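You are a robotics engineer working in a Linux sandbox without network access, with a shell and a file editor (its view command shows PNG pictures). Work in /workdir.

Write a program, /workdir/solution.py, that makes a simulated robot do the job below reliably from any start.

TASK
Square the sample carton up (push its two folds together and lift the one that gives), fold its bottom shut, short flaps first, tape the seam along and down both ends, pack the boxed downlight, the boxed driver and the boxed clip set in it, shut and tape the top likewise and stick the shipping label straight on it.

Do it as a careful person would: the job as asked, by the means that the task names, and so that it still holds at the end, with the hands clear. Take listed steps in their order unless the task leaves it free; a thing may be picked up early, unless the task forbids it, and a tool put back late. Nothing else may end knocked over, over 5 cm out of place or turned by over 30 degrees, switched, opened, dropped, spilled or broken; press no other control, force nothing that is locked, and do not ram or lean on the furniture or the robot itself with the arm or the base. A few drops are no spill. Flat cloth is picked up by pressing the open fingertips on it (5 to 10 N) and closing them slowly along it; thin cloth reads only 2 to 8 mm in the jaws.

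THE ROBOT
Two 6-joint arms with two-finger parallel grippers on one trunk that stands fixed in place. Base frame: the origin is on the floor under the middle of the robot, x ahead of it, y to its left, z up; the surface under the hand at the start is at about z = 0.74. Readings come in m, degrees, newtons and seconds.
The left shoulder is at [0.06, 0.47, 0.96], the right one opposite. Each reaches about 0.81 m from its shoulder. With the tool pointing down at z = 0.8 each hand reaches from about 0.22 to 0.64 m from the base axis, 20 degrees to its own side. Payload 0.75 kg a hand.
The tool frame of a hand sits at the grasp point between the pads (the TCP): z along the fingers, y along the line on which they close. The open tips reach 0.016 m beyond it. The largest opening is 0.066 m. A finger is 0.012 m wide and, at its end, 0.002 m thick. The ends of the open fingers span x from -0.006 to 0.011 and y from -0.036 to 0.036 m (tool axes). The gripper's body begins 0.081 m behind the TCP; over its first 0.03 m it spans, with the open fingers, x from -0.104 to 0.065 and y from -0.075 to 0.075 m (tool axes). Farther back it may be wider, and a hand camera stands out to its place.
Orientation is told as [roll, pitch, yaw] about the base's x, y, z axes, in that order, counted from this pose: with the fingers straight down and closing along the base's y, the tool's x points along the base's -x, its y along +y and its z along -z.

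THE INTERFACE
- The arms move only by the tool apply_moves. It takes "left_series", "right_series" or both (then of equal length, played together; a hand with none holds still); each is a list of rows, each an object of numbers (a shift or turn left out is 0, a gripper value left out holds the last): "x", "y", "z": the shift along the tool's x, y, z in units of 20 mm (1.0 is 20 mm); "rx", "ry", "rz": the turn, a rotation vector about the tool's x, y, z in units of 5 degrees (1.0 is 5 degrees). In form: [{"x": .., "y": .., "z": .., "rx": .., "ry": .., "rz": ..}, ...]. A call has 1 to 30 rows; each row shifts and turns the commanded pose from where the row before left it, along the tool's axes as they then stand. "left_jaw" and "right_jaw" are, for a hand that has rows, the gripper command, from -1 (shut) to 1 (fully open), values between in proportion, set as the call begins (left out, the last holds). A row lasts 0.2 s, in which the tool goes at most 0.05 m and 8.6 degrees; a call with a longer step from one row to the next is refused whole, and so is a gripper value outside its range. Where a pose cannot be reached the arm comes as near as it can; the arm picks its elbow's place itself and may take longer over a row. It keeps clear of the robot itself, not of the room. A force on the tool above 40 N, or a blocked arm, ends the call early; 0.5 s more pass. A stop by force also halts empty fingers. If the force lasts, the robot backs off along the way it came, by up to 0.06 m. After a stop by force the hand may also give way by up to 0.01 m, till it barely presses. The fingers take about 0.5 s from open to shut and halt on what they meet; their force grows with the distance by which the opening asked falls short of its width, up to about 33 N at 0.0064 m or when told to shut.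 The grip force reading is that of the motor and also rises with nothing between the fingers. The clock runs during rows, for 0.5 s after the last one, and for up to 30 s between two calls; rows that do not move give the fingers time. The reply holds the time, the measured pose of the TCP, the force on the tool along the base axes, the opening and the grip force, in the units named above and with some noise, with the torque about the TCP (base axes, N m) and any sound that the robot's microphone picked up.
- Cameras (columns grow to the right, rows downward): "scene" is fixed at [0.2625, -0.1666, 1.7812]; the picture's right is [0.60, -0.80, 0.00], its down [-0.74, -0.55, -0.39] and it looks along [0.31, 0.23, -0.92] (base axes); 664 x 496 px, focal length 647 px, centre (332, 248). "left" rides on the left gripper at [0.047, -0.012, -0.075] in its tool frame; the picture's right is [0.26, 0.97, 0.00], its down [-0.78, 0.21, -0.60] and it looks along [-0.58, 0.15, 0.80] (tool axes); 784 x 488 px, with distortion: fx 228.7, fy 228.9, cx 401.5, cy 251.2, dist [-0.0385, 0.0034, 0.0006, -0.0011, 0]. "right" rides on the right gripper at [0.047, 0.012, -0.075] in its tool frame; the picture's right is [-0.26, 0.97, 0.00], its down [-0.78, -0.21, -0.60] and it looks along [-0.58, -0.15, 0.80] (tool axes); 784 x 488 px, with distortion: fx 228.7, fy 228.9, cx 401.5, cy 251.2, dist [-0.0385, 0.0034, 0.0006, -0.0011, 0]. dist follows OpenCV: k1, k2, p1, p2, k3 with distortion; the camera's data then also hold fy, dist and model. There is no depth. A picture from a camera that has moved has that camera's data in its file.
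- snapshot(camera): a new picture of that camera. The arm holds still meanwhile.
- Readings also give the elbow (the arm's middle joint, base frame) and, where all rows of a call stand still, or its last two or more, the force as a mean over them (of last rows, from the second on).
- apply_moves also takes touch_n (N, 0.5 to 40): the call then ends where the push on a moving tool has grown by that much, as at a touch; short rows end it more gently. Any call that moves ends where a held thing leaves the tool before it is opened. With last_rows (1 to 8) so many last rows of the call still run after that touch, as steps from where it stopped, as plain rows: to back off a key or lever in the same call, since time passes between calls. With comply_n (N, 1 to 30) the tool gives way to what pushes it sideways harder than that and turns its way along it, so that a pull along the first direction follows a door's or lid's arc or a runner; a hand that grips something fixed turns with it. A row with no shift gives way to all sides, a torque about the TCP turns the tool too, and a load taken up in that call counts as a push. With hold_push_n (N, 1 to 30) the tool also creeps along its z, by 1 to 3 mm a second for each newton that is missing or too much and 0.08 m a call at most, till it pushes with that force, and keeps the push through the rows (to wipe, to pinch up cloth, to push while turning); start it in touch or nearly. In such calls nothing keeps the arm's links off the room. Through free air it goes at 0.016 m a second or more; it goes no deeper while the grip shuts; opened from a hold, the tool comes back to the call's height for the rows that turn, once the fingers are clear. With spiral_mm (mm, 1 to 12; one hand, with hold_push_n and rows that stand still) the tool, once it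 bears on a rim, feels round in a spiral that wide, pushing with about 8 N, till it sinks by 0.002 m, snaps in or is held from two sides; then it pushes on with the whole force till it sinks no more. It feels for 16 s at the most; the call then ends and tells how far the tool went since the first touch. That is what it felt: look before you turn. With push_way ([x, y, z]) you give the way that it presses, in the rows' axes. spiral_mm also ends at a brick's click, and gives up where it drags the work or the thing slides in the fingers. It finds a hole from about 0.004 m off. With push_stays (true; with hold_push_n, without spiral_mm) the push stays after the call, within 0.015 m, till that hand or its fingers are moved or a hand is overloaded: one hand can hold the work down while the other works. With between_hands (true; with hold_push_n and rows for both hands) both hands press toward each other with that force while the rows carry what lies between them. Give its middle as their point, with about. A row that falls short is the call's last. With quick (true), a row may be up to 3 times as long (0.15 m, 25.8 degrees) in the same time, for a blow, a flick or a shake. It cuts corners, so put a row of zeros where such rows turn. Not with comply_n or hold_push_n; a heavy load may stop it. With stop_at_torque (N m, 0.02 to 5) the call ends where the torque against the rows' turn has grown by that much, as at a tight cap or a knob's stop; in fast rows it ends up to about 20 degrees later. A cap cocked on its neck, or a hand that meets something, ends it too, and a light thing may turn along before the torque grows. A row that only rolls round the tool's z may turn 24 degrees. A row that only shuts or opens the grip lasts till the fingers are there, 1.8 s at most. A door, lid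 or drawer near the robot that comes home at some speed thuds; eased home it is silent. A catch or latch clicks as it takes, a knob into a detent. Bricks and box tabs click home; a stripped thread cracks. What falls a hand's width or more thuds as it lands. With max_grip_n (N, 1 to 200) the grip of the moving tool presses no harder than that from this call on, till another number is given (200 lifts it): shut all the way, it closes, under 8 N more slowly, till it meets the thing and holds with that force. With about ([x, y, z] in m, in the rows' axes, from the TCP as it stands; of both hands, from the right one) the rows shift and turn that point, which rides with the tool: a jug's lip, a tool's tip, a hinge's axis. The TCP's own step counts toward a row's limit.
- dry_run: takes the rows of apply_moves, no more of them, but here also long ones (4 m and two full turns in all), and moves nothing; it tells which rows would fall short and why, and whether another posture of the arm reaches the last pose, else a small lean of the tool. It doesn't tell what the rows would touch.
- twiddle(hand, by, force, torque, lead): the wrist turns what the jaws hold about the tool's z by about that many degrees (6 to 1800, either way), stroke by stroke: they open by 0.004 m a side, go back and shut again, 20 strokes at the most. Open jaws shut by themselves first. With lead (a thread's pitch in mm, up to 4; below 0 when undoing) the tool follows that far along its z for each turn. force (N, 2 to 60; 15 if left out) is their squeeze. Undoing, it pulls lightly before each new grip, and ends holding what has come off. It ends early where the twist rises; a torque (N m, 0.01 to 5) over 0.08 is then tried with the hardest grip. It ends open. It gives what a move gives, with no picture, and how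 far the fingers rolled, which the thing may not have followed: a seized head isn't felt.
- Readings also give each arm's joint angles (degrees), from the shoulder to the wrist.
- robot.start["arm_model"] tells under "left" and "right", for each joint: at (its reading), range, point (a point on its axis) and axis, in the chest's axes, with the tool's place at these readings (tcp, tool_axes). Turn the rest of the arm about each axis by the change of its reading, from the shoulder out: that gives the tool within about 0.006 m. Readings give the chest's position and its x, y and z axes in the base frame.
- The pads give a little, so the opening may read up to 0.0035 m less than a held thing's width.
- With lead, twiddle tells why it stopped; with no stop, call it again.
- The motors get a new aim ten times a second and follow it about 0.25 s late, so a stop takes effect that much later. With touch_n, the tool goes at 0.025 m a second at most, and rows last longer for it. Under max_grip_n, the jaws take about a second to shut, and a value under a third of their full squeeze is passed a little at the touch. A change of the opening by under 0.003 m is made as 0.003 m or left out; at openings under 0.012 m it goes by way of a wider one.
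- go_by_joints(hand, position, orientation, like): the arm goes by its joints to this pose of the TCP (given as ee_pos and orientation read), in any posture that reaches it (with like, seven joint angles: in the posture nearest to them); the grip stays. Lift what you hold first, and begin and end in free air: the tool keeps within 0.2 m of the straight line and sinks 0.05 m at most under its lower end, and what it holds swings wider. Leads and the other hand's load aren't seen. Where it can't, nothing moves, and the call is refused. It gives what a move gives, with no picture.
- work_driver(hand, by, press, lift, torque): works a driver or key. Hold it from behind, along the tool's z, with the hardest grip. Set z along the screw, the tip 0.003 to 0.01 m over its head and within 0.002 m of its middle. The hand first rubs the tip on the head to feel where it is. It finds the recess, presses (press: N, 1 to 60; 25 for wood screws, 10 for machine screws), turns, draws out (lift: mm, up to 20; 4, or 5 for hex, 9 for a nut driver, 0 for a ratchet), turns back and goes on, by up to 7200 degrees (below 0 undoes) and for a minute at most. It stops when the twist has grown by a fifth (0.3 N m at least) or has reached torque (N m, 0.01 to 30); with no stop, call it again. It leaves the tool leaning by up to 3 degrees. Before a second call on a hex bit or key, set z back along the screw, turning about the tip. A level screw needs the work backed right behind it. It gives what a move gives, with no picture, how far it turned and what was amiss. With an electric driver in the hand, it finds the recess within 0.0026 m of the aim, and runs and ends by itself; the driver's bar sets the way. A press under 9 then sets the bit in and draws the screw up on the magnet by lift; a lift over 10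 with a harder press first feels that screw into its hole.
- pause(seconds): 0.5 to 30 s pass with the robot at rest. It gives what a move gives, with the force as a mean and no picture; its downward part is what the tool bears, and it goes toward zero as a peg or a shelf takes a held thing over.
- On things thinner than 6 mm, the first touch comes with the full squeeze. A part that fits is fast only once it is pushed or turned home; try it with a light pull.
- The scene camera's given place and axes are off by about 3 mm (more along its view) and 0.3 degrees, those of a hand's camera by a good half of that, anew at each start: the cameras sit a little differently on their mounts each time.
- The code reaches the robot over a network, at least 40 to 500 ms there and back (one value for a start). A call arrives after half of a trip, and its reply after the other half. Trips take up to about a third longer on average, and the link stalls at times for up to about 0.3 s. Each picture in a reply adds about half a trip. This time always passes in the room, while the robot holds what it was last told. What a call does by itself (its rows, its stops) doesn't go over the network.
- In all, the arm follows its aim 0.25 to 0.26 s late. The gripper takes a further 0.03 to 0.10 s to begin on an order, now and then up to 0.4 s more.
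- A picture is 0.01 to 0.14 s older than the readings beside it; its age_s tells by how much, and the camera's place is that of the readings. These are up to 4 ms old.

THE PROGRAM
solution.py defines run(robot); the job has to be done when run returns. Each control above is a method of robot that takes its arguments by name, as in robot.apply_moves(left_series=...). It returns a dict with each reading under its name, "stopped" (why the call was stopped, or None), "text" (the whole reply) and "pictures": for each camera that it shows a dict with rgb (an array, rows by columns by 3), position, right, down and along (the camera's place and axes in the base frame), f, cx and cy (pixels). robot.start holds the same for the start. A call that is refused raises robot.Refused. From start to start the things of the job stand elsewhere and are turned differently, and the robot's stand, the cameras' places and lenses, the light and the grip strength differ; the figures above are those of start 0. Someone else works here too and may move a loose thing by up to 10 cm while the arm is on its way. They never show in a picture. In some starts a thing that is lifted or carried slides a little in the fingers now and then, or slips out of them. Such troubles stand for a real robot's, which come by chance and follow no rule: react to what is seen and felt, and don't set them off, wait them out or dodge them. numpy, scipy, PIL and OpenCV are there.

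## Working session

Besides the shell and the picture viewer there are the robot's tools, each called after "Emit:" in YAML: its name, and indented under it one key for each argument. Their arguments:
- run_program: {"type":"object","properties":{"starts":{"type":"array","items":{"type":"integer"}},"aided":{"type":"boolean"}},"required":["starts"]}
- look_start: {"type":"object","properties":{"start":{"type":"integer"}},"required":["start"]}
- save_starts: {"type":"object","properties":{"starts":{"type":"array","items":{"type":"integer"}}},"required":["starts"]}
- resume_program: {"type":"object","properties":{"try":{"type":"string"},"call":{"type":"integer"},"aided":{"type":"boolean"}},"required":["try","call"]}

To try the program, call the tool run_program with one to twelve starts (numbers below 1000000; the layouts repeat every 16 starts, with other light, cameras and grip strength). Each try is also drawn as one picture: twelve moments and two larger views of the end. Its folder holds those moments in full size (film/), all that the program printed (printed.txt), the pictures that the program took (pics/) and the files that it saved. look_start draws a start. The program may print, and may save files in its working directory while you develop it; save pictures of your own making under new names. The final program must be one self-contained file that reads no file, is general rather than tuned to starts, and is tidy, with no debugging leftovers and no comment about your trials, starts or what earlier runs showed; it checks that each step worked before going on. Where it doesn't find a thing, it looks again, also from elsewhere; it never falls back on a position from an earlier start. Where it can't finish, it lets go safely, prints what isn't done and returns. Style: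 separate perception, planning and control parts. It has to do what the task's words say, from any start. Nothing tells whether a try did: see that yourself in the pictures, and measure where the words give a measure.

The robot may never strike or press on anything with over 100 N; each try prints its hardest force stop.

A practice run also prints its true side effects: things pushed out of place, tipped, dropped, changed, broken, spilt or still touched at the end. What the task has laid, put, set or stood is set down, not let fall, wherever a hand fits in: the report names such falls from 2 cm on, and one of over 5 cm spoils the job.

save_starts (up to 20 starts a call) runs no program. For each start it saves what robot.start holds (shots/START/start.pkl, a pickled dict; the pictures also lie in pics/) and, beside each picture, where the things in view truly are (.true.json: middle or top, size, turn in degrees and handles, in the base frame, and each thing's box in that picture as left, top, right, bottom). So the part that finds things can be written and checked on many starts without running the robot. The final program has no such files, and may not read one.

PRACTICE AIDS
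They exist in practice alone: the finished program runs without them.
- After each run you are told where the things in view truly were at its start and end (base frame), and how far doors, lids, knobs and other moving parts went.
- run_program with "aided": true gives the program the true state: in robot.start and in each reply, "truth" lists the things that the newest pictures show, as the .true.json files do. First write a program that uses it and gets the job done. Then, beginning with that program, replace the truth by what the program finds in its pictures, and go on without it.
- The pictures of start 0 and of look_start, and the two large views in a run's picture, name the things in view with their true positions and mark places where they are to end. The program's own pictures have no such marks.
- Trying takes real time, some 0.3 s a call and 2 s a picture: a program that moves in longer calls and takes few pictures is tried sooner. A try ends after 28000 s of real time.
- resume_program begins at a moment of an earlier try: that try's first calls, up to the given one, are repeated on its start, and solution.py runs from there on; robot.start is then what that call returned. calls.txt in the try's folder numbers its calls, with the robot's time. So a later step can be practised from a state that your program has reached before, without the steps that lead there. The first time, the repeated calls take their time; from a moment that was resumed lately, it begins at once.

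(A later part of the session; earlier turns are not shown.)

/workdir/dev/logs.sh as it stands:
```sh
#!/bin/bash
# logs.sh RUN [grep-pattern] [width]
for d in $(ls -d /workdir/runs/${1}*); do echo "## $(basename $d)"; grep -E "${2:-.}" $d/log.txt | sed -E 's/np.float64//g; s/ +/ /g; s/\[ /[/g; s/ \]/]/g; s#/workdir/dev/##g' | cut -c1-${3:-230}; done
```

```bash
cd /workdir && cat dev/exp/026.py dev/exp/044.py dev/exp/045.py; cat dev/cmodel.py | head -60
```

```text
import sys; sys.path.insert(0,'/workdir/dev')
from rig0 import *
def run(robot):
    g=Rig(robot); D=DOWN_AXES
    tip=np.array([0,0,0.015]); face=np.array([0,0.0064,0.003])
    o,ex,ey=g.carton0(); F=np.column_stack([ex,ey,Z])
    def P(y,z,t,x=0,tip=tip,Q=D): R=F@turn(X,t)@Q; return (o+ex*x+ey*y+Z*z-R@tip,R)
    tz=lambda h,tip=tip:((g.pose(h)[0]+g.pose(h)[1]@tip-o)@F)
    def rep(n): g.T(n); print('     ',(1000*tz('left')).round(),(1000*tz('right',face)).round(),g.r['left_wrist_force'],g.r['right_wrist_force'],'base',(1000*(g.carton0()[0]-o)@F).round())
    tl,tr=-29,8
    g.path(jaw={'left':-1,'right':-1},left=[P(0.132,0.15,tl),P(0.132,0.025,tl)],right=[P(-0.31,0.15,tr),P(-0.312,0.025,tr)])
    g.touch('left',-Z); zl=tz('left')[2]
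    g.touch('right',-Z); zr=tz('right')[2]
    g.path(step=0.004,left=[P(0.132,zl+0.006,tl),P(0.116,zl+0.003,tl),P(0.114,zl-0.002,tl)],right=[P(-0.312,zr+0.008,tr)]*3)
    g.path(step=0.004,left=[P(0.112,zl-0.002,tl,-0.005)]*2,right=[P(-0.305,zr+0.005,tr),P(-0.284,zr+0.005,tr)])
    g.path(step=0.004,left=[P(0.108,zl-0.002,tl,-0.008),P(0.098,zl-0.002,tl,-0.012)],right=[P(-0.28,0.04,tr),P(-0.264,0.04,tr)]); rep('b')
    def C(a,h,d,t): return P(-0.12-0.17*cosd(a)-0.0035*sind(a)-0.002-h*math.tan(math.radians(20-t))+d, 0.0035+0.17*sind(a)+0.0035-h,t)
    g.path(step=0.006,left=[P(0.105,zl-0.002,tl,-0.008),P(0.112,zl-0.002,tl,-0.005)],right=[C(20,0.002,0.028,8),C(30,0.003,0.02,6)])
    g.path(step=0.006,left=[P(0.116,zl-0.002,-34,-0.003),P(0.118,zl-0.002,-38),P(0.118,zl-0.002,-42),P(0.118,zl-0.002,-45),P(0.118,zl-0.002,-45)],right=[C(40,0.006,0.016,4),C(50,0.009,0.014,2),C(60,0.011,0.012,0),C(70,0.013,0.012,0),C(80,0.014,0.012,0)]); rep('d')
    g.mark('held')
    o,ex,ey=g.carton0(); F=np.column_stack([ex,ey,Z])
    def K(a,t,dz=0,s=0): return P(s-0.12-0.17*cosd(a)-0.0035*sind(a),0.0035+0.17*sind(a)+0.002+dz,t,tip=face)
    print('cmd face',(g.cmd['right'][0]+g.cmd['right'][1]@face-o)@F)
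    s=-0.09
    g.path(step=0.008,left=[P(0.122,0.008,-45),P(0.118+s,0.008,-45)],right=[K(86,0,0.001),K(90,0,0.001,s)]); rep('shift')
    g.path(step=0.004,deg=4,right=[K(92,-25,-0.001,s)]); rep('roll')
    g.path(step=0.002,right=[K(92,-25,-0.005,s)]); rep('press')
    g.path(step=0.02,left=[P(0.2+s,0.03,-45),P(0.30+s,0.28,-30)]); rep('free'); g.mark('one')
    if g.ang['th']<70: return
    o,ex,ey=g.carton0(); F=np.column_stack([ex,ey,Z])
    for a,t,dz in ((105,-25,-0.004),(120,-25,-0.003),(135,-20,-0.002),(150,-10,0.0),(165,0,0.003)):
        g.path(step=0.006,right=[K(a-7,t,dz),K(a,t,dz)]); rep('a%d'%a)
    g.r=robot.pause(seconds=30); rep('hold'); g.mark('over')
    for a,t,dz in ((150,-10,0.0),(135,-20,0),(120,-20,0),(105,-20,0),(90,-20,0)):
        g.path(step=0.008,right=[K(a+7,t,dz),K(a,t,dz)]); rep('b%d'%a)
    g.path(step=0.01,right=[K(80,-10,0.01),K(60,0,0.08)]); rep('rel'); g.mark('square')
import sys; sys.path.insert(0,'/workdir/dev')
from rig0 import *
@safe
def run(robot):
    g=Rig(robot); D=DOWN_AXES; tip=np.array([0,0,0.015])
    g.joints('left',np.array([0.36,0.25,1.1]),D,like=[40,0,90,0,90,40]); g.joints('right',np.array([0.36,-0.25,1.1]),D,like=[40,0,90,0,90,40])
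    g.T('a'); m,F=upframe(g)
    tz=lambda h:((g.pose(h)[0]+g.pose(h)[1]@tip-m)@F)
    def rep(n):
        g.T(n); print('     ',(1000*tz('left')).round(),(1000*tz('right')).round(),g.r['left_wrist_force'],g.r['right_wrist_force'])
    def S(s,f,r=0.05,gap=0.004):
        t=55-55*min(max(f,0),130)/130; R=F@turn(X,-20)@turn(Y,s*t)@turn(Z,-90)@D
        return (m+F@[s*(0.12-r*sind(f)+gap*cosd(f)),-0.035,0.047+r*cosd(f)+gap*sind(f)]-R@tip,R)
    def both(fs,step=0.01,**k): g.path(step=step,jaw={'left':-1,'right':-1},left=[S(1,f,**k) for f in fs],right=[S(-1,f,**k) for f in fs])
    both([0],0.03,gap=0.04)
    both(range(0,131,10)); rep('f130')
    both([140]); rep('f140'); both([150]); rep('f150'); both([160]); rep('f160'); g.mark('f160')
    g.r=robot.pause(seconds=30); g.r=robot.pause(seconds=30); rep('hold')
    both(range(150,69,-10)); both([70],0.02,gap=0.08); rep('rel'); g.mark('rel')
import sys; sys.path.insert(0,'/workdir/dev')
from rig0 import *
@safe
def run(robot):
    g=Rig(robot); D=DOWN_AXES; tip=np.array([0,0,0.015])
    g.T('a'); m,F=upframe(g)
    tz=lambda h:((g.pose(h)[0]+g.pose(h)[1]@tip-m)@F)
    def rep(n):
        g.T(n); print('     ',(1000*tz('left')).round(),(1000*tz('right')).round(),g.r['left_wrist_force'],g.r['right_wrist_force'])
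    g.go('left',np.array([0.33,0.25,1.1]),D)
    def Pn(m,F,z): return (m+F@[-0.03,0.0868,z],F@turn(Y,-20)@D)
    g.path(jaw={'right':0.2},right=[Pn(m,F,0.18),Pn(m,F,0.112)]); g.grip('right',-1,4); rep('pinch')
    m2=np.array([0.39,-0.04,m[2]]); a0=math.degrees(math.atan2(F[1,0],F[0,0]))
    g.path(step=0.01,deg=3,right=[Pn(m+(m2-m)*s,turn(Z,a0+(145-a0)*s),0.114) for s in np.linspace(0,1,7)])
    g.grip('right',0.2,4); g.go('right',g.cmd['right'][0]+Z*0.07); rep('yawed'); g.mark('yawed')
    m,F=upframe(g)
    RL=F@turn(Y,35)@turn(Z,180)@D; RR=lean(250,35,0)
    def Lg(s,f,r=0.06,gap=0.004,up=0):
        R=RL if s<0 else RR
        return (m+F@[-s*0.005,s*(0.085-r*sind(f)+gap*cosd(f)),0.0505+r*cosd(f)+gap*sind(f)+up]-R@tip,R)
    def both(fs,step=0.008,**k): g.path(step=step,jaw={'left':-1,'right':-1},left=[Lg(-1,f,**k) for f in fs],right=[Lg(1,f,**k) for f in fs])
    both([0],0.03,gap=0.03,r=0.12); both([0],0.02,gap=0.025)
    both(range(0,41,10)); rep('l40'); both(range(50,91,10)); rep('l90'); both([90],up=-0.004); rep('flat'); g.mark('flat')
    m,F=upframe(g); z=g.cmd['left'][0][2]
    p=m+F@[0.06,-0.025,0.05]-RL@tip; g.go('left',p,step=0.008); rep('slid')
    g.go('left',p+F@[0,0.025,0],step=0.008,jaw=1); rep('open')
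    g.go('right',g.cmd['right'][0]+np.array([0,-0.05,0.08])); rep('held'); g.mark('held')
from base import *
L,W,T=0.24,0.17,0.0035
FL=0.086
HH={'front':0.0505,'back':0.0505,'left':0.047,'right':0.047}
def walls(th):
    """wall -> (centre, along, inward normal, length); frame: origin front wall centre, x to top, y left, z inward"""
    d=np.array([0,-math.cos(math.radians(th)),math.sin(math.radians(th))]); n=np.cross(X,d)
    A=np.array([0,L/2,T/2]); B=np.array([0,-L/2,T/2])
    return {'front':(np.zeros(3),Y,Z,L),'back':((A+B)/2+W*d+Z*T/2,Y,-Z,L),
            'left':(A+W/2*d-n*T/2,d,n,W),'right':(B+W/2*d+n*T/2,d,-n,W)}
def centres(th,ang):
    out={}
    for w,(c,a,n,l) in walls(th).items():
        out['sample carton'+('' if w=='front' else ' %s wall'%w)]=c
        for e,s in (('top',1),('bottom',-1)):
            f=math.radians(ang.get(w[0]+e[0],0))
            out['sample carton %s %s flap'%(w,e)]=c+X*s*HH[w]+FL/2*(X*s*math.cos(f)+n*math.sin(f))
    return out
def cpose(truth,ang):
    """updates ang; returns (origin, axes, rms)"""
    for t in truth:
        n=t['name'].split()
        if 'carton' in n and 'now' in t:
            if n[-1]=='wall': ang['th']=180-t['now'] if n[2]=='back' else t['now']
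            else: ang[n[2][0]+n[3][0]]=t['now']
    m=centres(ang.get('th',2),ang); P=[];Q=[];U=[];V=[]
    for t in truth:
        if t['name'] in m:
            P.append(m[t['name']]); Q.append(t['centre'])
    if len(P)<3: return None
    P=np.array(P);Q=np.array(Q)
    R=Rotation.align_vectors(Q-Q.mean(0),P-P.mean(0))[0].as_matrix(); o=Q.mean(0)-R@P.mean(0)
    return o,R,np.sqrt(((P@R.T+o-Q)**2).sum(1).mean())
```

```bash
cd /workdir && dev/logs.sh 059 "C (squeezed|popped|arc|shifted|free|over|seen)|^[0-9/]+ +[lr] |MARK before square" 200 | head -80
```

```text
## 059_start11
100/178 === MARK before square_up
111/198 C squeezed est [386 -88 746] yaw 88.8 th 2 up [0 0 0 0] | true [380 -89 747] yaw 88.5 top [100 -3 0] th=2
111/198 l [390 119 742] miss [0 -1 1 0 0 0] F [-4 13 11] op 0 q [37 37 105 52 31 -13] | r [382 -296 745] miss [0 0 0 0 0 0] F [-2 -11 3] op 0 q [24 25 120 15 33 15] |
114/203 C popped est [386 -88 746] yaw 88.8 th 2 up [0 0 0 0] | true [382 -87 766] yaw 88.7 top [100 -2 0] th=15
114/203 l [390 118 742] miss [0 -2 1 0 0 0] F [-3 26 10] op 0 q [37 37 105 52 31 -13] | r [384 -291 784] miss [2 3 4 0 -1 0] F [0 -23 1] op 0 q [24 20 119 13 39 18] |
118/213 C arc est [386 -88 746] yaw 88.8 th 2 up [0 0 0 0] | true [382 -20 829] yaw 88.2 top [100 -3 0] th=81
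118/213 l [390 118 742] miss [0 -2 1 -1 0 0] F [2 1 6] op 0 q [32 39 110 83 37 -47] | r [386 -159 910] miss [2 5 9 1 -1 0] F [-3 -7 6] op 0 q [43 20 89 1 71 46] |
122/220 C shifted est [386 -88 746] yaw 88.8 th 2 up [0 0 0 0] | true [379 -72 832] yaw 89.7 top [100 -1 0] th=90
122/220 l [384 53 747] miss [-1 -2 -1 0 0 0] F [-1 3 1] op 0 q [40 41 102 81 32 -35] | r [386 -202 906] miss [1 -2 2 0 0 0] F [3 2 1] op 0 q [39 16 95 0 70 42] |
126/226 C free est [386 -88 746] yaw 88.8 th 2 up [0 0 0 0] | true [379 -93 790] yaw 89.1 top [100 -2 0] th=33
126/226 l [385 228 1021] miss [0 -1 1 0 0 0] F [-1 -1 -3] op 0 q [23 -1 101 30 70 9] | r [385 -200 910] miss [0 0 2 0 0 0] F [-4 -4 0] op 0 q [48 29 78 -16 93 52] |
129/234 C over est [386 -88 746] yaw 88.8 th 2 up [0 0 0 0] | true [379 -93 790] yaw 89.1 top [100 -2 0] th=33
129/234 l [386 228 1023] miss [1 -1 3 0 0 0] F [0 0 -2] op 0 q [23 -1 101 30 70 9] | r [384 -83 859] miss [-1 1 3 0 0 0] F [-6 -7 0] op 0 q [55 48 52 -11 98 57] |
139/296 C seen 79/154 doubt [0.3 0.4 0.1 1.5] est [385 -89 793] yaw 89.1 th 36 up [0 0 0 0] | true [379 -93 790] yaw 89.1 top [100 -2 0] th=33
151/318 l [387 48 832] miss [0 1 -1 0 0 0] F [3 0 -3] op 66 q [33 46 108 -64 -70 -71] | r [385 -224 834] miss [2 0 1 0 0 0] F [-2 0 2] op 0 q [5 41 123 95 84 -148] |
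154/322 l [369 18 836] miss [-18 -16 3 0 0 -2] F [-2 2 2] op 66 q [37 46 106 -63 -69 -70] | r [375 -198 834] miss [-8 14 2 0 0 2] F [-2 -1 3] op 0 q [10 41 122 97 83 -147] |
158/333 l [407 64 880] miss [-18 -20 4 -1 0 -3] F [-3 2 1] op 66 q [29 40 106 -72 -71 28] | r [412 -143 881] miss [-13 21 4 0 0 3] F [-4 0 3] op 0 q [17 37 112 100 79 -133] |
161/340 l [425 173 1060] miss [0 0 0 0 0 0] F [-1 0 -3] op 66 q [13 11 111 -89 -75 55] | r [425 -253 1063] miss [0 1 3 0 0 0] F [-1 1 -4] op 0 q [0 10 112 85 88 -104] |
167/353 C seen 73/251 doubt [0.4 1.7 0.2 0.6] est [335 -51 876] yaw 89.5 th 92 up [0 4 -9 -21] | true [376 -61 776] yaw 89.0 top [100 -2 0] th=22
## 059_start12
143/239 === MARK before square_up
156/262 C squeezed est [421 -94 746] yaw 91.6 th 2 up [0 0 0 0] | true [419 -89 747] yaw 91.5 top [100 3 0] th=2
156/262 l [417 115 744] miss [2 1 3 0 0 0] F [-6 14 12] op 0 q [36 39 100 44 32 -5] | r [426 -299 746] miss [-1 3 1 0 0 0] F [-2 -9 3] op 0 q [19 30 110 17 38 14] |
159/267 C popped est [421 -94 746] yaw 91.6 th 2 up [0 0 0 0] | true [421 -87 765] yaw 91.7 top [100 3 0] th=15
159/267 l [419 113 744] miss [3 -1 3 0 0 0] F [-4 25 10] op 0 q [36 39 100 44 32 -5] | r [427 -295 783] miss [0 5 3 1 0 0] F [-1 -21 2] op 0 q [20 25 110 16 44 16] |
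163/277 C arc est [421 -94 746] yaw 91.6 th 2 up [0 0 0 0] | true [419 -20 828] yaw 91.7 top [100 3 0] th=81
163/277 l [419 114 744] miss [3 -1 3 0 0 0] F [2 3 9] op 0 q [32 41 105 77 36 -39] | r [423 -162 908] miss [0 7 8 1 -1 1] F [-3 -5 6] op 0 q [38 26 80 5 73 43] |
167/283 C shifted est [421 -94 746] yaw 91.6 th 2 up [0 0 0 0] | true [415 -69 830] yaw 91.3 top [100 2 0] th=90
167/283 l [416 53 748] miss [-2 -2 0 0 0 0] F [-4 4 1] op 0 q [38 45 96 70 34 -27] | r [418 -203 902] miss [0 -3 -2 0 0 0] F [5 2 0] op 0 q [35 22 88 4 72 42] |
171/290 C free est [421 -94 746] yaw 91.6 th 2 up [0 0 0 0] | true [415 -86 790] yaw 91.3 top [100 2 0] th=33
171/290 l [418 228 1020] miss [0 1 0 0 0 0] F [-1 0 -1] op 0 q [22 5 95 26 71 11] | r [418 -201 907] miss [0 0 0 0 1 1] F [-4 -3 -1] op 0 q [43 34 70 -13 95 51] |
174/297 C over est [421 -94 746] yaw 91.6 th 2 up [0 0 0 0] | true [415 -86 790] yaw 91.3 top [100 2 0] th=33
174/297 l [419 229 1022] miss [1 1 2 0 -1 0] F [1 0 -2] op 0 q [22 5 95 26 71 11] | r [417 -84 857] miss [-1 1 0 1 0 1] F [-5 -7 0] op 0 q [50 56 38 -8 103 56] |
184/360 C seen 26/83 doubt [1.2 11.2 0.5 3.8] est [392 -32 828] yaw 93.6 th 91 up [0 0 0 0] | true [415 -86 790] yaw 91.2 top [100 2 0] th=33
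196/383 l [384 104 869] miss [0 1 0 0 0 0] F [3 -2 -4] op 66 q [27 36 121 -68 -72 -70] | r [403 -167 870] miss [2 1 1 0 -1 0] F [-1 -1 -2] op 0 q [13 37 115 101 80 -132] |
199/387 l [372 77 873] miss [-12 -14 4 0 0 -2] F [-3 2 0] op 66 q [32 36 119 -66 -71 -70] | r [386 -136 870] miss [-14 20 2 0 0 3] F [-1 -2 2] op 0 q [18 38 114 103 79 -132] |
203/397 l [437 62 884] miss [-21 -22 7 -1 -1 -3] F [-4 2 2] op 66 q [28 43 99 -79 -71 35] | r [442 -138 880] miss [-16 25 4 0 -1 3] F [-3 -1 1] op 0 q [15 40 105 102 78 -125] |
206/405 l [457 174 1061] miss [-1 1 1 0 0 0] F [-1 -1 -4] op 66 q [13 17 103 -94 -76 59] | r [458 -252 1061] miss [0 2 1 0 -1 0] F [0 0 -2] op 0 q [-1 16 104 88 87 -99] |
## 059_start14
134/250 === MARK before square_up
147/276 C squeezed est [387 -72 746] yaw 90.7 th 2 up [0 0 0 0] | true [386 -75 747] yaw 90.7 top [100 1 0] th=2
147/276 l [385 134 742] miss [1 -2 1 0 -1 -1] F [-1 9 7] op 0 q [35 35 109 59 28 -15] | r [388 -279 745] miss [-1 1 0 0 0 0] F [-4 -10 1] op 0 q [26 27 117 12 34 11] |
150/282 C popped est [387 -72 746] yaw 90.7 th 2 up [0 0 0 0] | true [387 -72 766] yaw 91.0 top [100 2 0] th=15
150/282 l [385 133 742] miss [1 -3 1 0 0 0] F [0 21 7] op 0 q [35 35 109 59 28 -15] | r [390 -273 783] miss [1 5 3 0 0 0] F [-1 -22 1] op 0 q [26 21 116 11 39 13] |
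154/292 C arc est [387 -72 746] yaw 90.7 th 2 up [0 0 0 0] | true [385 -5 828] yaw 91.2 top [100 2 0] th=80
154/292 l [383 136 742] miss [-1 -1 1 0 0 0] F [-1 3 6] op 0 q [30 37 114 89 35 -49] | r [386 -140 909] miss [-2 7 8 1 -1 0] F [-4 -6 5] op 0 q [45 23 85 0 71 40] |
158/300 C shifted est [387 -72 746] yaw 90.7 th 2 up [0 0 0 0] | true [385 -74 832] yaw 90.5 top [100 1 0] th=89
158/300 l [386 56 748] miss [1 1 0 0 0 0] F [-4 5 1] op 0 q [39 41 103 84 31 -34] | r [387 -202 904] miss [2 -2 1 0 -1 0] F [4 3 2] op 0 q [39 16 96 -1 68 36] |
162/308 C free est [387 -72 746] yaw 90.7 th 2 up [0 0 0 0] | true [385 -95 790] yaw 90.4 top [100 1 0] th=33
162/308 l [385 232 1019] miss [0 1 -1 0 0 -1] F [0 1 -3] op 0 q [21 -2 102 33 69 10] | r [385 -198 908] miss [0 0 0 0 -1 0] F [-3 -4 0] op 0 q [48 29 78 -17 92 47] |
165/316 C over est [387 -72 746] yaw 90.7 th 2 up [0 0 0 0] | true [385 -95 791] yaw 90.4 top [100 1 0] th=33
165/316 l [386 232 1021] miss [1 1 1 0 -1 -1] F [0 0 -1] op 0 q [21 -2 102 33 69 10] | r [385 -80 857] miss [0 1 0 0 0 0] F [-5 -7 0] op 0 q [54 50 50 -12 97 52] |
175/380 C seen 33/86 doubt [0.7 5.1 0.4 2.3] est [386 -95 825] yaw 90.4 th 74 up [0 0 0 0] | true [385 -95 790] yaw 90.4 top [100 1 0] th=33
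187/406 l [385 40 867] miss [0 -1 2 0 0 0] F [0 -1 -3] op 66 q [33 40 110 -60 -69 -66] | r [386 -230 866] miss [0 0 1 0 0 0] F [1 1 1] op 0 q [4 35 124 91 82 -147] |
190/410 l [369 14 871] miss [-16 -15 6 -1 -1 -2] F [-2 2 1] op 66 q [37 40 108 -59 -68 -66] | r [375 -203 867] miss [-11 16 2 0 0 3] F [-2 0 1] op 0 q [9 35 124 93 81 -147] |
194/422 l [408 65 882] miss [-17 -19 6 -1 -1 -3] F [-3 1 2] op 66 q [28 39 106 -70 -72 30] | r [409 -143 883] miss [-16 20 7 1 0 3] F [-2 -1 2] op 0 q [17 36 114 99 77 -139] |
197/430 l [425 175 1062] miss [0 1 2 0 -1 0] F [0 -1 -3] op 66 q [12 11 110 -87 -77 56] | r [423 -254 1063] miss [-2 0 3 0 0 0] F [-2 0 -3] op 0 q [0 9 112 84 86 -110] |
203/444 C seen 40/144 doubt [0.7 0.7 0.5 0.8] est [339 -22 876] yaw 91.0 th 88 up [0 0 0 -17] | true [385 -98 785] yaw 90.4 top [100 1 0] th=29
## 059_start2
146/243 === MARK before square_up
156/263 C squeezed est [379 -101 746] yaw 90.1 th 2 up [0 0 0 0] | true [375 -102 747] yaw 90.2 top [100 0 0] th=2
156/263 l [378 107 742] miss [-1 0 1 0 0 0] F [-4 12 6] op 0 q [40 36 106 51 29 -4] | r [380 -308 745] miss [0 1 0 0 0 0] F [-4 -10 2] op 0 q [22 25 122 14 33 8] |
159/268 C popped est [379 -101 746] yaw 90.1 th 2 up [0 0 0 0] | true [377 -100 765] yaw 90.3 top [100 0 0] th=15
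159/268 l [378 105 742] miss [-1 -1 1 0 0 0] F [-4 25 7] op 0 q [40 36 105 51 29 -4] | r [381 -303 783] miss [2 4 3 1 0 0] F [0 -23 2] op 0 q [23 19 121 12 39 10] |
163/279 C arc est [379 -101 746] yaw 90.1 th 2 up [0 0 0 0] | true [376 -32 829] yaw 90.4 top [100 1 0] th=81
163/279 l [378 106 742] miss [-1 -2 1 0 0 0] F [1 2 4] op 0 q [35 38 111 86 35 -41] | r [379 -169 908] miss [0 7 7 1 -1 1] F [-3 -6 6] op 0 q [43 19 92 0 70 39] |
167/284 C shifted est [379 -101 746] yaw 90.1 th 2 up [0 0 0 0] | true [382 -74 831] yaw 90.5 top [100 1 0] th=90
167/284 l [383 54 749] miss [-2 -1 1 0 0 0] F [-2 5 0] op 0 q [40 41 102 79 32 -29] | r [386 -201 904] miss [1 -1 1 0 0 0] F [3 2 1] op 0 q [39 17 95 0 70 37] |
171/291 C free est [379 -101 746] yaw 90.1 th 2 up [0 0 0 0] | true [380 -65 828] yaw 91.2 top [100 2 0] th=85
171/291 l [385 228 1021] miss [0 -1 1 0 0 0] F [1 0 -3] op 0 q [23 -1 102 29 69 15] | r [386 -201 909] miss [1 -1 2 0 0 0] F [-3 -4 0] op 0 q [48 29 78 -17 93 48] |
174/299 C over est [379 -101 746] yaw 90.1 th 2 up [0 0 0 0] | true [379 5 810] yaw 91.3 top [100 2 0] th=128
174/299 l [385 228 1023] miss [0 -1 3 0 -1 0] F [1 0 -2] op 0 q [23 -1 101 29 69 15] | r [385 -83 859] miss [0 0 3 0 0 0] F [-3 -5 1] op 0 q [55 50 50 -12 98 52] |
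184/361 C seen 102/102 doubt [0.3 0.4 0.2 0.2] est [385 -57 828] yaw 91.4 th 82 up [0 0 0 0] | true [379 5 810] yaw 91.3 top [100 2 0] th=128
196/384 l [381 79 868] miss [0 0 1 0 0 0] F [3 -1 -3] op 66 q [30 37 116 -65 -71 -65] | r [387 -193 866] miss [-1 -1 -1 0 0 0] F [3 1 -4] op 0 q [11 35 122 96 81 -144] |
199/388 l [384 68 871] miss [2 1 3 0 0 0] F [-4 17 3] op 66 q [32 37 115 -64 -69 -64] | r [391 -183 868] miss [3 -2 0 0 0 -1] F [-4 -15 3] op 0 q [12 36 121 98 80 -144] |
203/399 l [422 82 880] miss [-3 -1 3 0 0 0] F [-4 15 2] op 66 q [26 39 107 -73 -70 33] | r [429 -168 876] miss [4 -5 0 0 0 -1] F [-2 -16 2] op 0 q [13 37 114 99 78 -138] |
206/406 l [425 173 1063] miss [0 -1 3 0 0 0] F [0 0 -2] op 66 q [14 11 110 -90 -75 60] | r [425 -254 1059] miss [0 -1 -1 0 0 0] F [1 1 -3] op 0 q [0 10 112 84 87 -109] |
212/419 C seen 137/137 doubt [0.3 0.5 0.2 0.3] est [384 -41 876] yaw 91.9 th 93 up [0 1 0 0] | true [380 -44 877] yaw 91.8 top [1 0 -100] th=87
```

```bash
cd /workdir && cat dev/exp/048.py dev/exp/052.py dev/exp/053.py; grep -n "def lean" -A6 dev/rig0.py dev/base.py | head -12; cat dev/dry_more.py
```

```text
import sys; sys.path.insert(0,'/workdir/dev')
from rig0 import *
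ROLLER=np.array([0.1425,-0.0515,0]); NOSE=np.array([0.147,-0.058,-0.029])
@safe
def run(robot):
    g=Rig(robot); D=DOWN_AXES; tip=np.array([0,0,0.015])
    g.T('a'); m,F=upframe(g)
    c=np.array([0.428,-0.428,0.769]); G0=turn(Z,-16)
    Rg=D@turn(Z,180); pg=np.array([-0.050,-0.017,-0.008])
    def rel(tag):
        g.T(tag); t=g.thing('red tape gun'); p,R=g.pose('right'); G=R@Rg.T
        print('    centre off',((np.array(t['centre'])-(p-G@pg))@G*1000).round(),'handle off',((np.array(t['handles'][0])-(p+G@(np.array([-0.094,-0.017,0])-pg)))@G*1000).round(),t.get('yaw'),t.get('tilt'),'roller',(1000*(p+G@(ROLLER-pg)-m)@F).round(),g.r['right_wrist_force'],g.r['right_ft_torque'],[x for x in g.truth if 'tape' in x['name'] and 'gun' not in x['name']])
    g.joints('right',c+G0@pg+Z*0.13,G0@turn(X,14)@Rg,like=[7,0,130,-165,-45,15]); g.grip('right',1,1)
    g.go('right',c+G0@pg,G0@turn(X,7)@Rg,step=0.015)
    g.grip('right',-1,5)
    n=c+G0@NOSE
    def up(s):
        G=turn(Z,-20*s)@G0@turn(Y,35*s)@turn(X,7+58*s); return n+G@(pg-NOSE)+Z*0.008*min(1,s*4),G@Rg
    g.path(deg=5,right=[up(s) for s in np.linspace(0.1,1,10)]); rel('rolled')
    def gun(x,z,phi,y=0):
        G=F@turn(Z,180)@turn(Y,phi)@np.column_stack([X,Z,-Y]); return m+F@[x,y,0.054+z]+G@(pg-ROLLER),G@Rg
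    g.path(right=[(g.cmd['right'][0]+np.array([-0.02,0.04,0.05]),None),gun(-0.22,-0.04,105),gun(-0.16,-0.045,105)]); rel('near'); g.mark('gun ready')
    for x in (-0.142,-0.136,-0.130,-0.124): g.go('right',*gun(x,-0.045,105),step=0.004); rel('x%d'%(-x*1000))
    for z in (-0.025,-0.005): g.go('right',*gun(-0.126,z,105),step=0.004); rel('z%d'%(-z*1000))
    g.path(step=0.004,right=[gun(-0.122,0.006,100),gun(-0.112,0.008,95)]); rel('edge')
    g.path(step=0.006,right=[gun(-0.06,0.008,90)]); rel('top'); g.mark('top')
import sys; sys.path.insert(0,'/workdir/dev')
from rig0 import *
@safe
def run(robot):
    g=Rig(robot); D=DOWN_AXES; tip=np.array([0,0,0.015])
    g.T('a'); m,F=upframe(g); m=m+Z*0.054
    def rel(tag):
        g.snap('scene',tag); r=(true_roller(g)-m)@F
        print(tag,'true',(1000*r).round(),'read',(1000*(read_roller(g)-m)@F).round(),'bias',(bias*1000).round(),g.r['right_wrist_force'],g.r['right_ft_torque'],g.r['right_opening'],'mid',(1000*g.mid()).round(),g.ang['fb'],g.ang['bb']); return r
    def gun(P,phi):
        G=F@turn(Z,180)@turn(Y,phi)@np.column_stack([X,Z,-Y]); return m+F@P+G@(PG-ROLLER),G@RG
    bias=np.array([0,0,0.05])
    def to(tag,x,z,phi,servo=(1,1,1),off=(0,0,0),step=0.006):
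        P=np.array([x,0,z]); g.go('right',*gun(P+bias+off,phi),step=step); r=rel(tag); bias[:]+=0.7*(P-r)*servo
    to('n1',-0.165,-0.05,100); to('n2',-0.160,-0.05,100)
    W=0.1345
    to('w0',-W,-0.05,100,(0,1,1),(0.015,0,0)); to('w1',-W,-0.03,100,(0,1,1),(0.015,0,0)); to('w2',-W,-0.01,98,(0,1,1),(0.015,0,0))
    to('w3',-W,0.010,95,(0,1,0),(0.015,0,0))
    to('t0',-0.10,0.010,90,(0,1,0),(0.005,0,-0.015)); to('t1',-0.06,0.010,85,(1,1,0),(0,0,-0.03)); to('t2',-0.03,0.010,80,(1,1,0),(0,0,-0.03))
    g.go('left',g.cmd['left'][0]+Z*0.04); R=lean(80,40,0)
    g.path(jaw={'left':-1},left=[(m+F@[0.03,-0.068,0.04]-R@tip,R),(m+F@[0.0,-0.068,0.01]-R@tip,R)]); g.go('left',m+F@[0.0,-0.068,-0.003]-R@tip,step=0.004); rel('side'); g.mem['bias']=bias.copy(); g.mark('side')
    to('t3',0.02,0.010,75,(1,1,0),(0,0,-0.03)); to('t4',0.07,0.010,68,(1,1,0),(0,0,-0.03)); to('t5',0.11,0.010,62,(1,1,0),(0,0,-0.025))
    to('e0',W+0.003,0.0,58,(0,1,0),(0,0,-0.015)); to('e1',W,-0.02,55,(0,1,1),(-0.012,0,-0.015)); to('e2',W,-0.035,52,(0,1,1),(-0.015,0,-0.015)); to('e3',W,-0.055,50,(0,1,1),(-0.015,0,-0.015))
    to('o1',W+0.03,-0.05,50,(0,0,0)); to('o2',W+0.03,0.08,60,(0,0,0)); to('o3',-0.20,0.08,85,(0,0,0),step=0.03)
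    g.go('left',g.cmd['left'][0]+Z*0.06); g.go('left',np.array([0.22,0.18,1.0]),tool_axes([0.45,-0.6,-0.6],x=-Z)); g.snap('left','far'); g.snap('scene','end'); g.mark('taped')
import sys; sys.path.insert(0,'/workdir/dev')
from rig0 import *
@safe
def run(robot):
    g=Rig(robot); D=DOWN_AXES; tip=np.array([0,0,0.015])
    g.T('a'); m,F=upframe(g); m=m+Z*0.054
    def rel(tag):
        g.snap('scene',tag); r=(true_roller(g)-m)@F; t=g.thing('red tape gun'); a=(np.array(t['handles'][0])-t['centre'])@F
        print(tag,'true',(1000*r).round(),'phi %.0f'%(math.degrees(math.atan2(a[2],a[0]))+10.3),'read',(1000*(read_roller(g)-m)@F).round(),g.r['right_wrist_force'],g.r['right_ft_torque'],g.r['right_opening'],g.r['right_grip_force'],'mid',(1000*g.mid()).round()); return r
    def gun(P,phi):
        G=F@turn(Z,180)@turn(Y,phi)@np.column_stack([X,Z,-Y]); return m+F@P+G@(PG-ROLLER),G@RG
    bias=np.array([-0.012,-0.003,0.058])
    def to(tag,x,z,phi,twist=0,servo=(1,1,1),off=(0,0,0),step=0.006):
        P=np.array([x,0,z]); p,R=gun(P+bias+off,phi); g.go('right',p,R@turn(Z,twist),step=step,deg=2); r=rel(tag); bias[:]+=0.6*(P-r)*servo
    to('n1',-0.165,-0.045,95); to('n2',-0.160,-0.045,95)
    W=0.1345
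    for k,tw in enumerate((0,5,10,15,20,25,30)):
        to('w%d'%tw,-W,-0.045+0.012*(k%2),95,tw,(0,0,0),(0.012,0,0))
    for tw in (15,0): to('b%d'%tw,-W,-0.045,95,tw,(0,0,0),(0.012,0,0))
    to('off',-0.165,-0.045,95,0,(0,0,0)); g.snap('right','offR')
    G=turn(Z,-16)@turn(Y,25)@turn(X,75)
    g.go('right',np.array([0.53,-0.20,1.04]),G@RG); g.snap('right','v1'); g.say('v',['right'],q=True)
dev/rig0.py:131:def lean(az,t,yaw=0): return turn([-sind(az),cosd(az),0],t)@turn(Z,yaw)@DOWN_AXES if t else turn(Z,yaw)@DOWN_AXES
dev/rig0.py-132-
dev/rig0.py-133-ROLLER=np.array([0.1425,-0.0515,0]); NOSE=np.array([0.147,-0.058,-0.029]); RG=DOWN_AXES@turn(Z,180); PG=np.array([-0.050,-0.017,-0.008])
dev/rig0.py-134-def true_roller(g):
dev/rig0.py-135-    t=g.thing('red tape gun'); c=np.array(t['centre']); h=np.array(t['handles'][0]); G=g.pose('right')[1]@RG.T
dev/rig0.py-136-    a=G@np.array([-0.094,-0.017,0]); w=np.cross(unit(a),unit(h-c)); G=Rotation.from_rotvec(w).as_matrix()@G
dev/rig0.py-137-    return c+G@ROLLER
```

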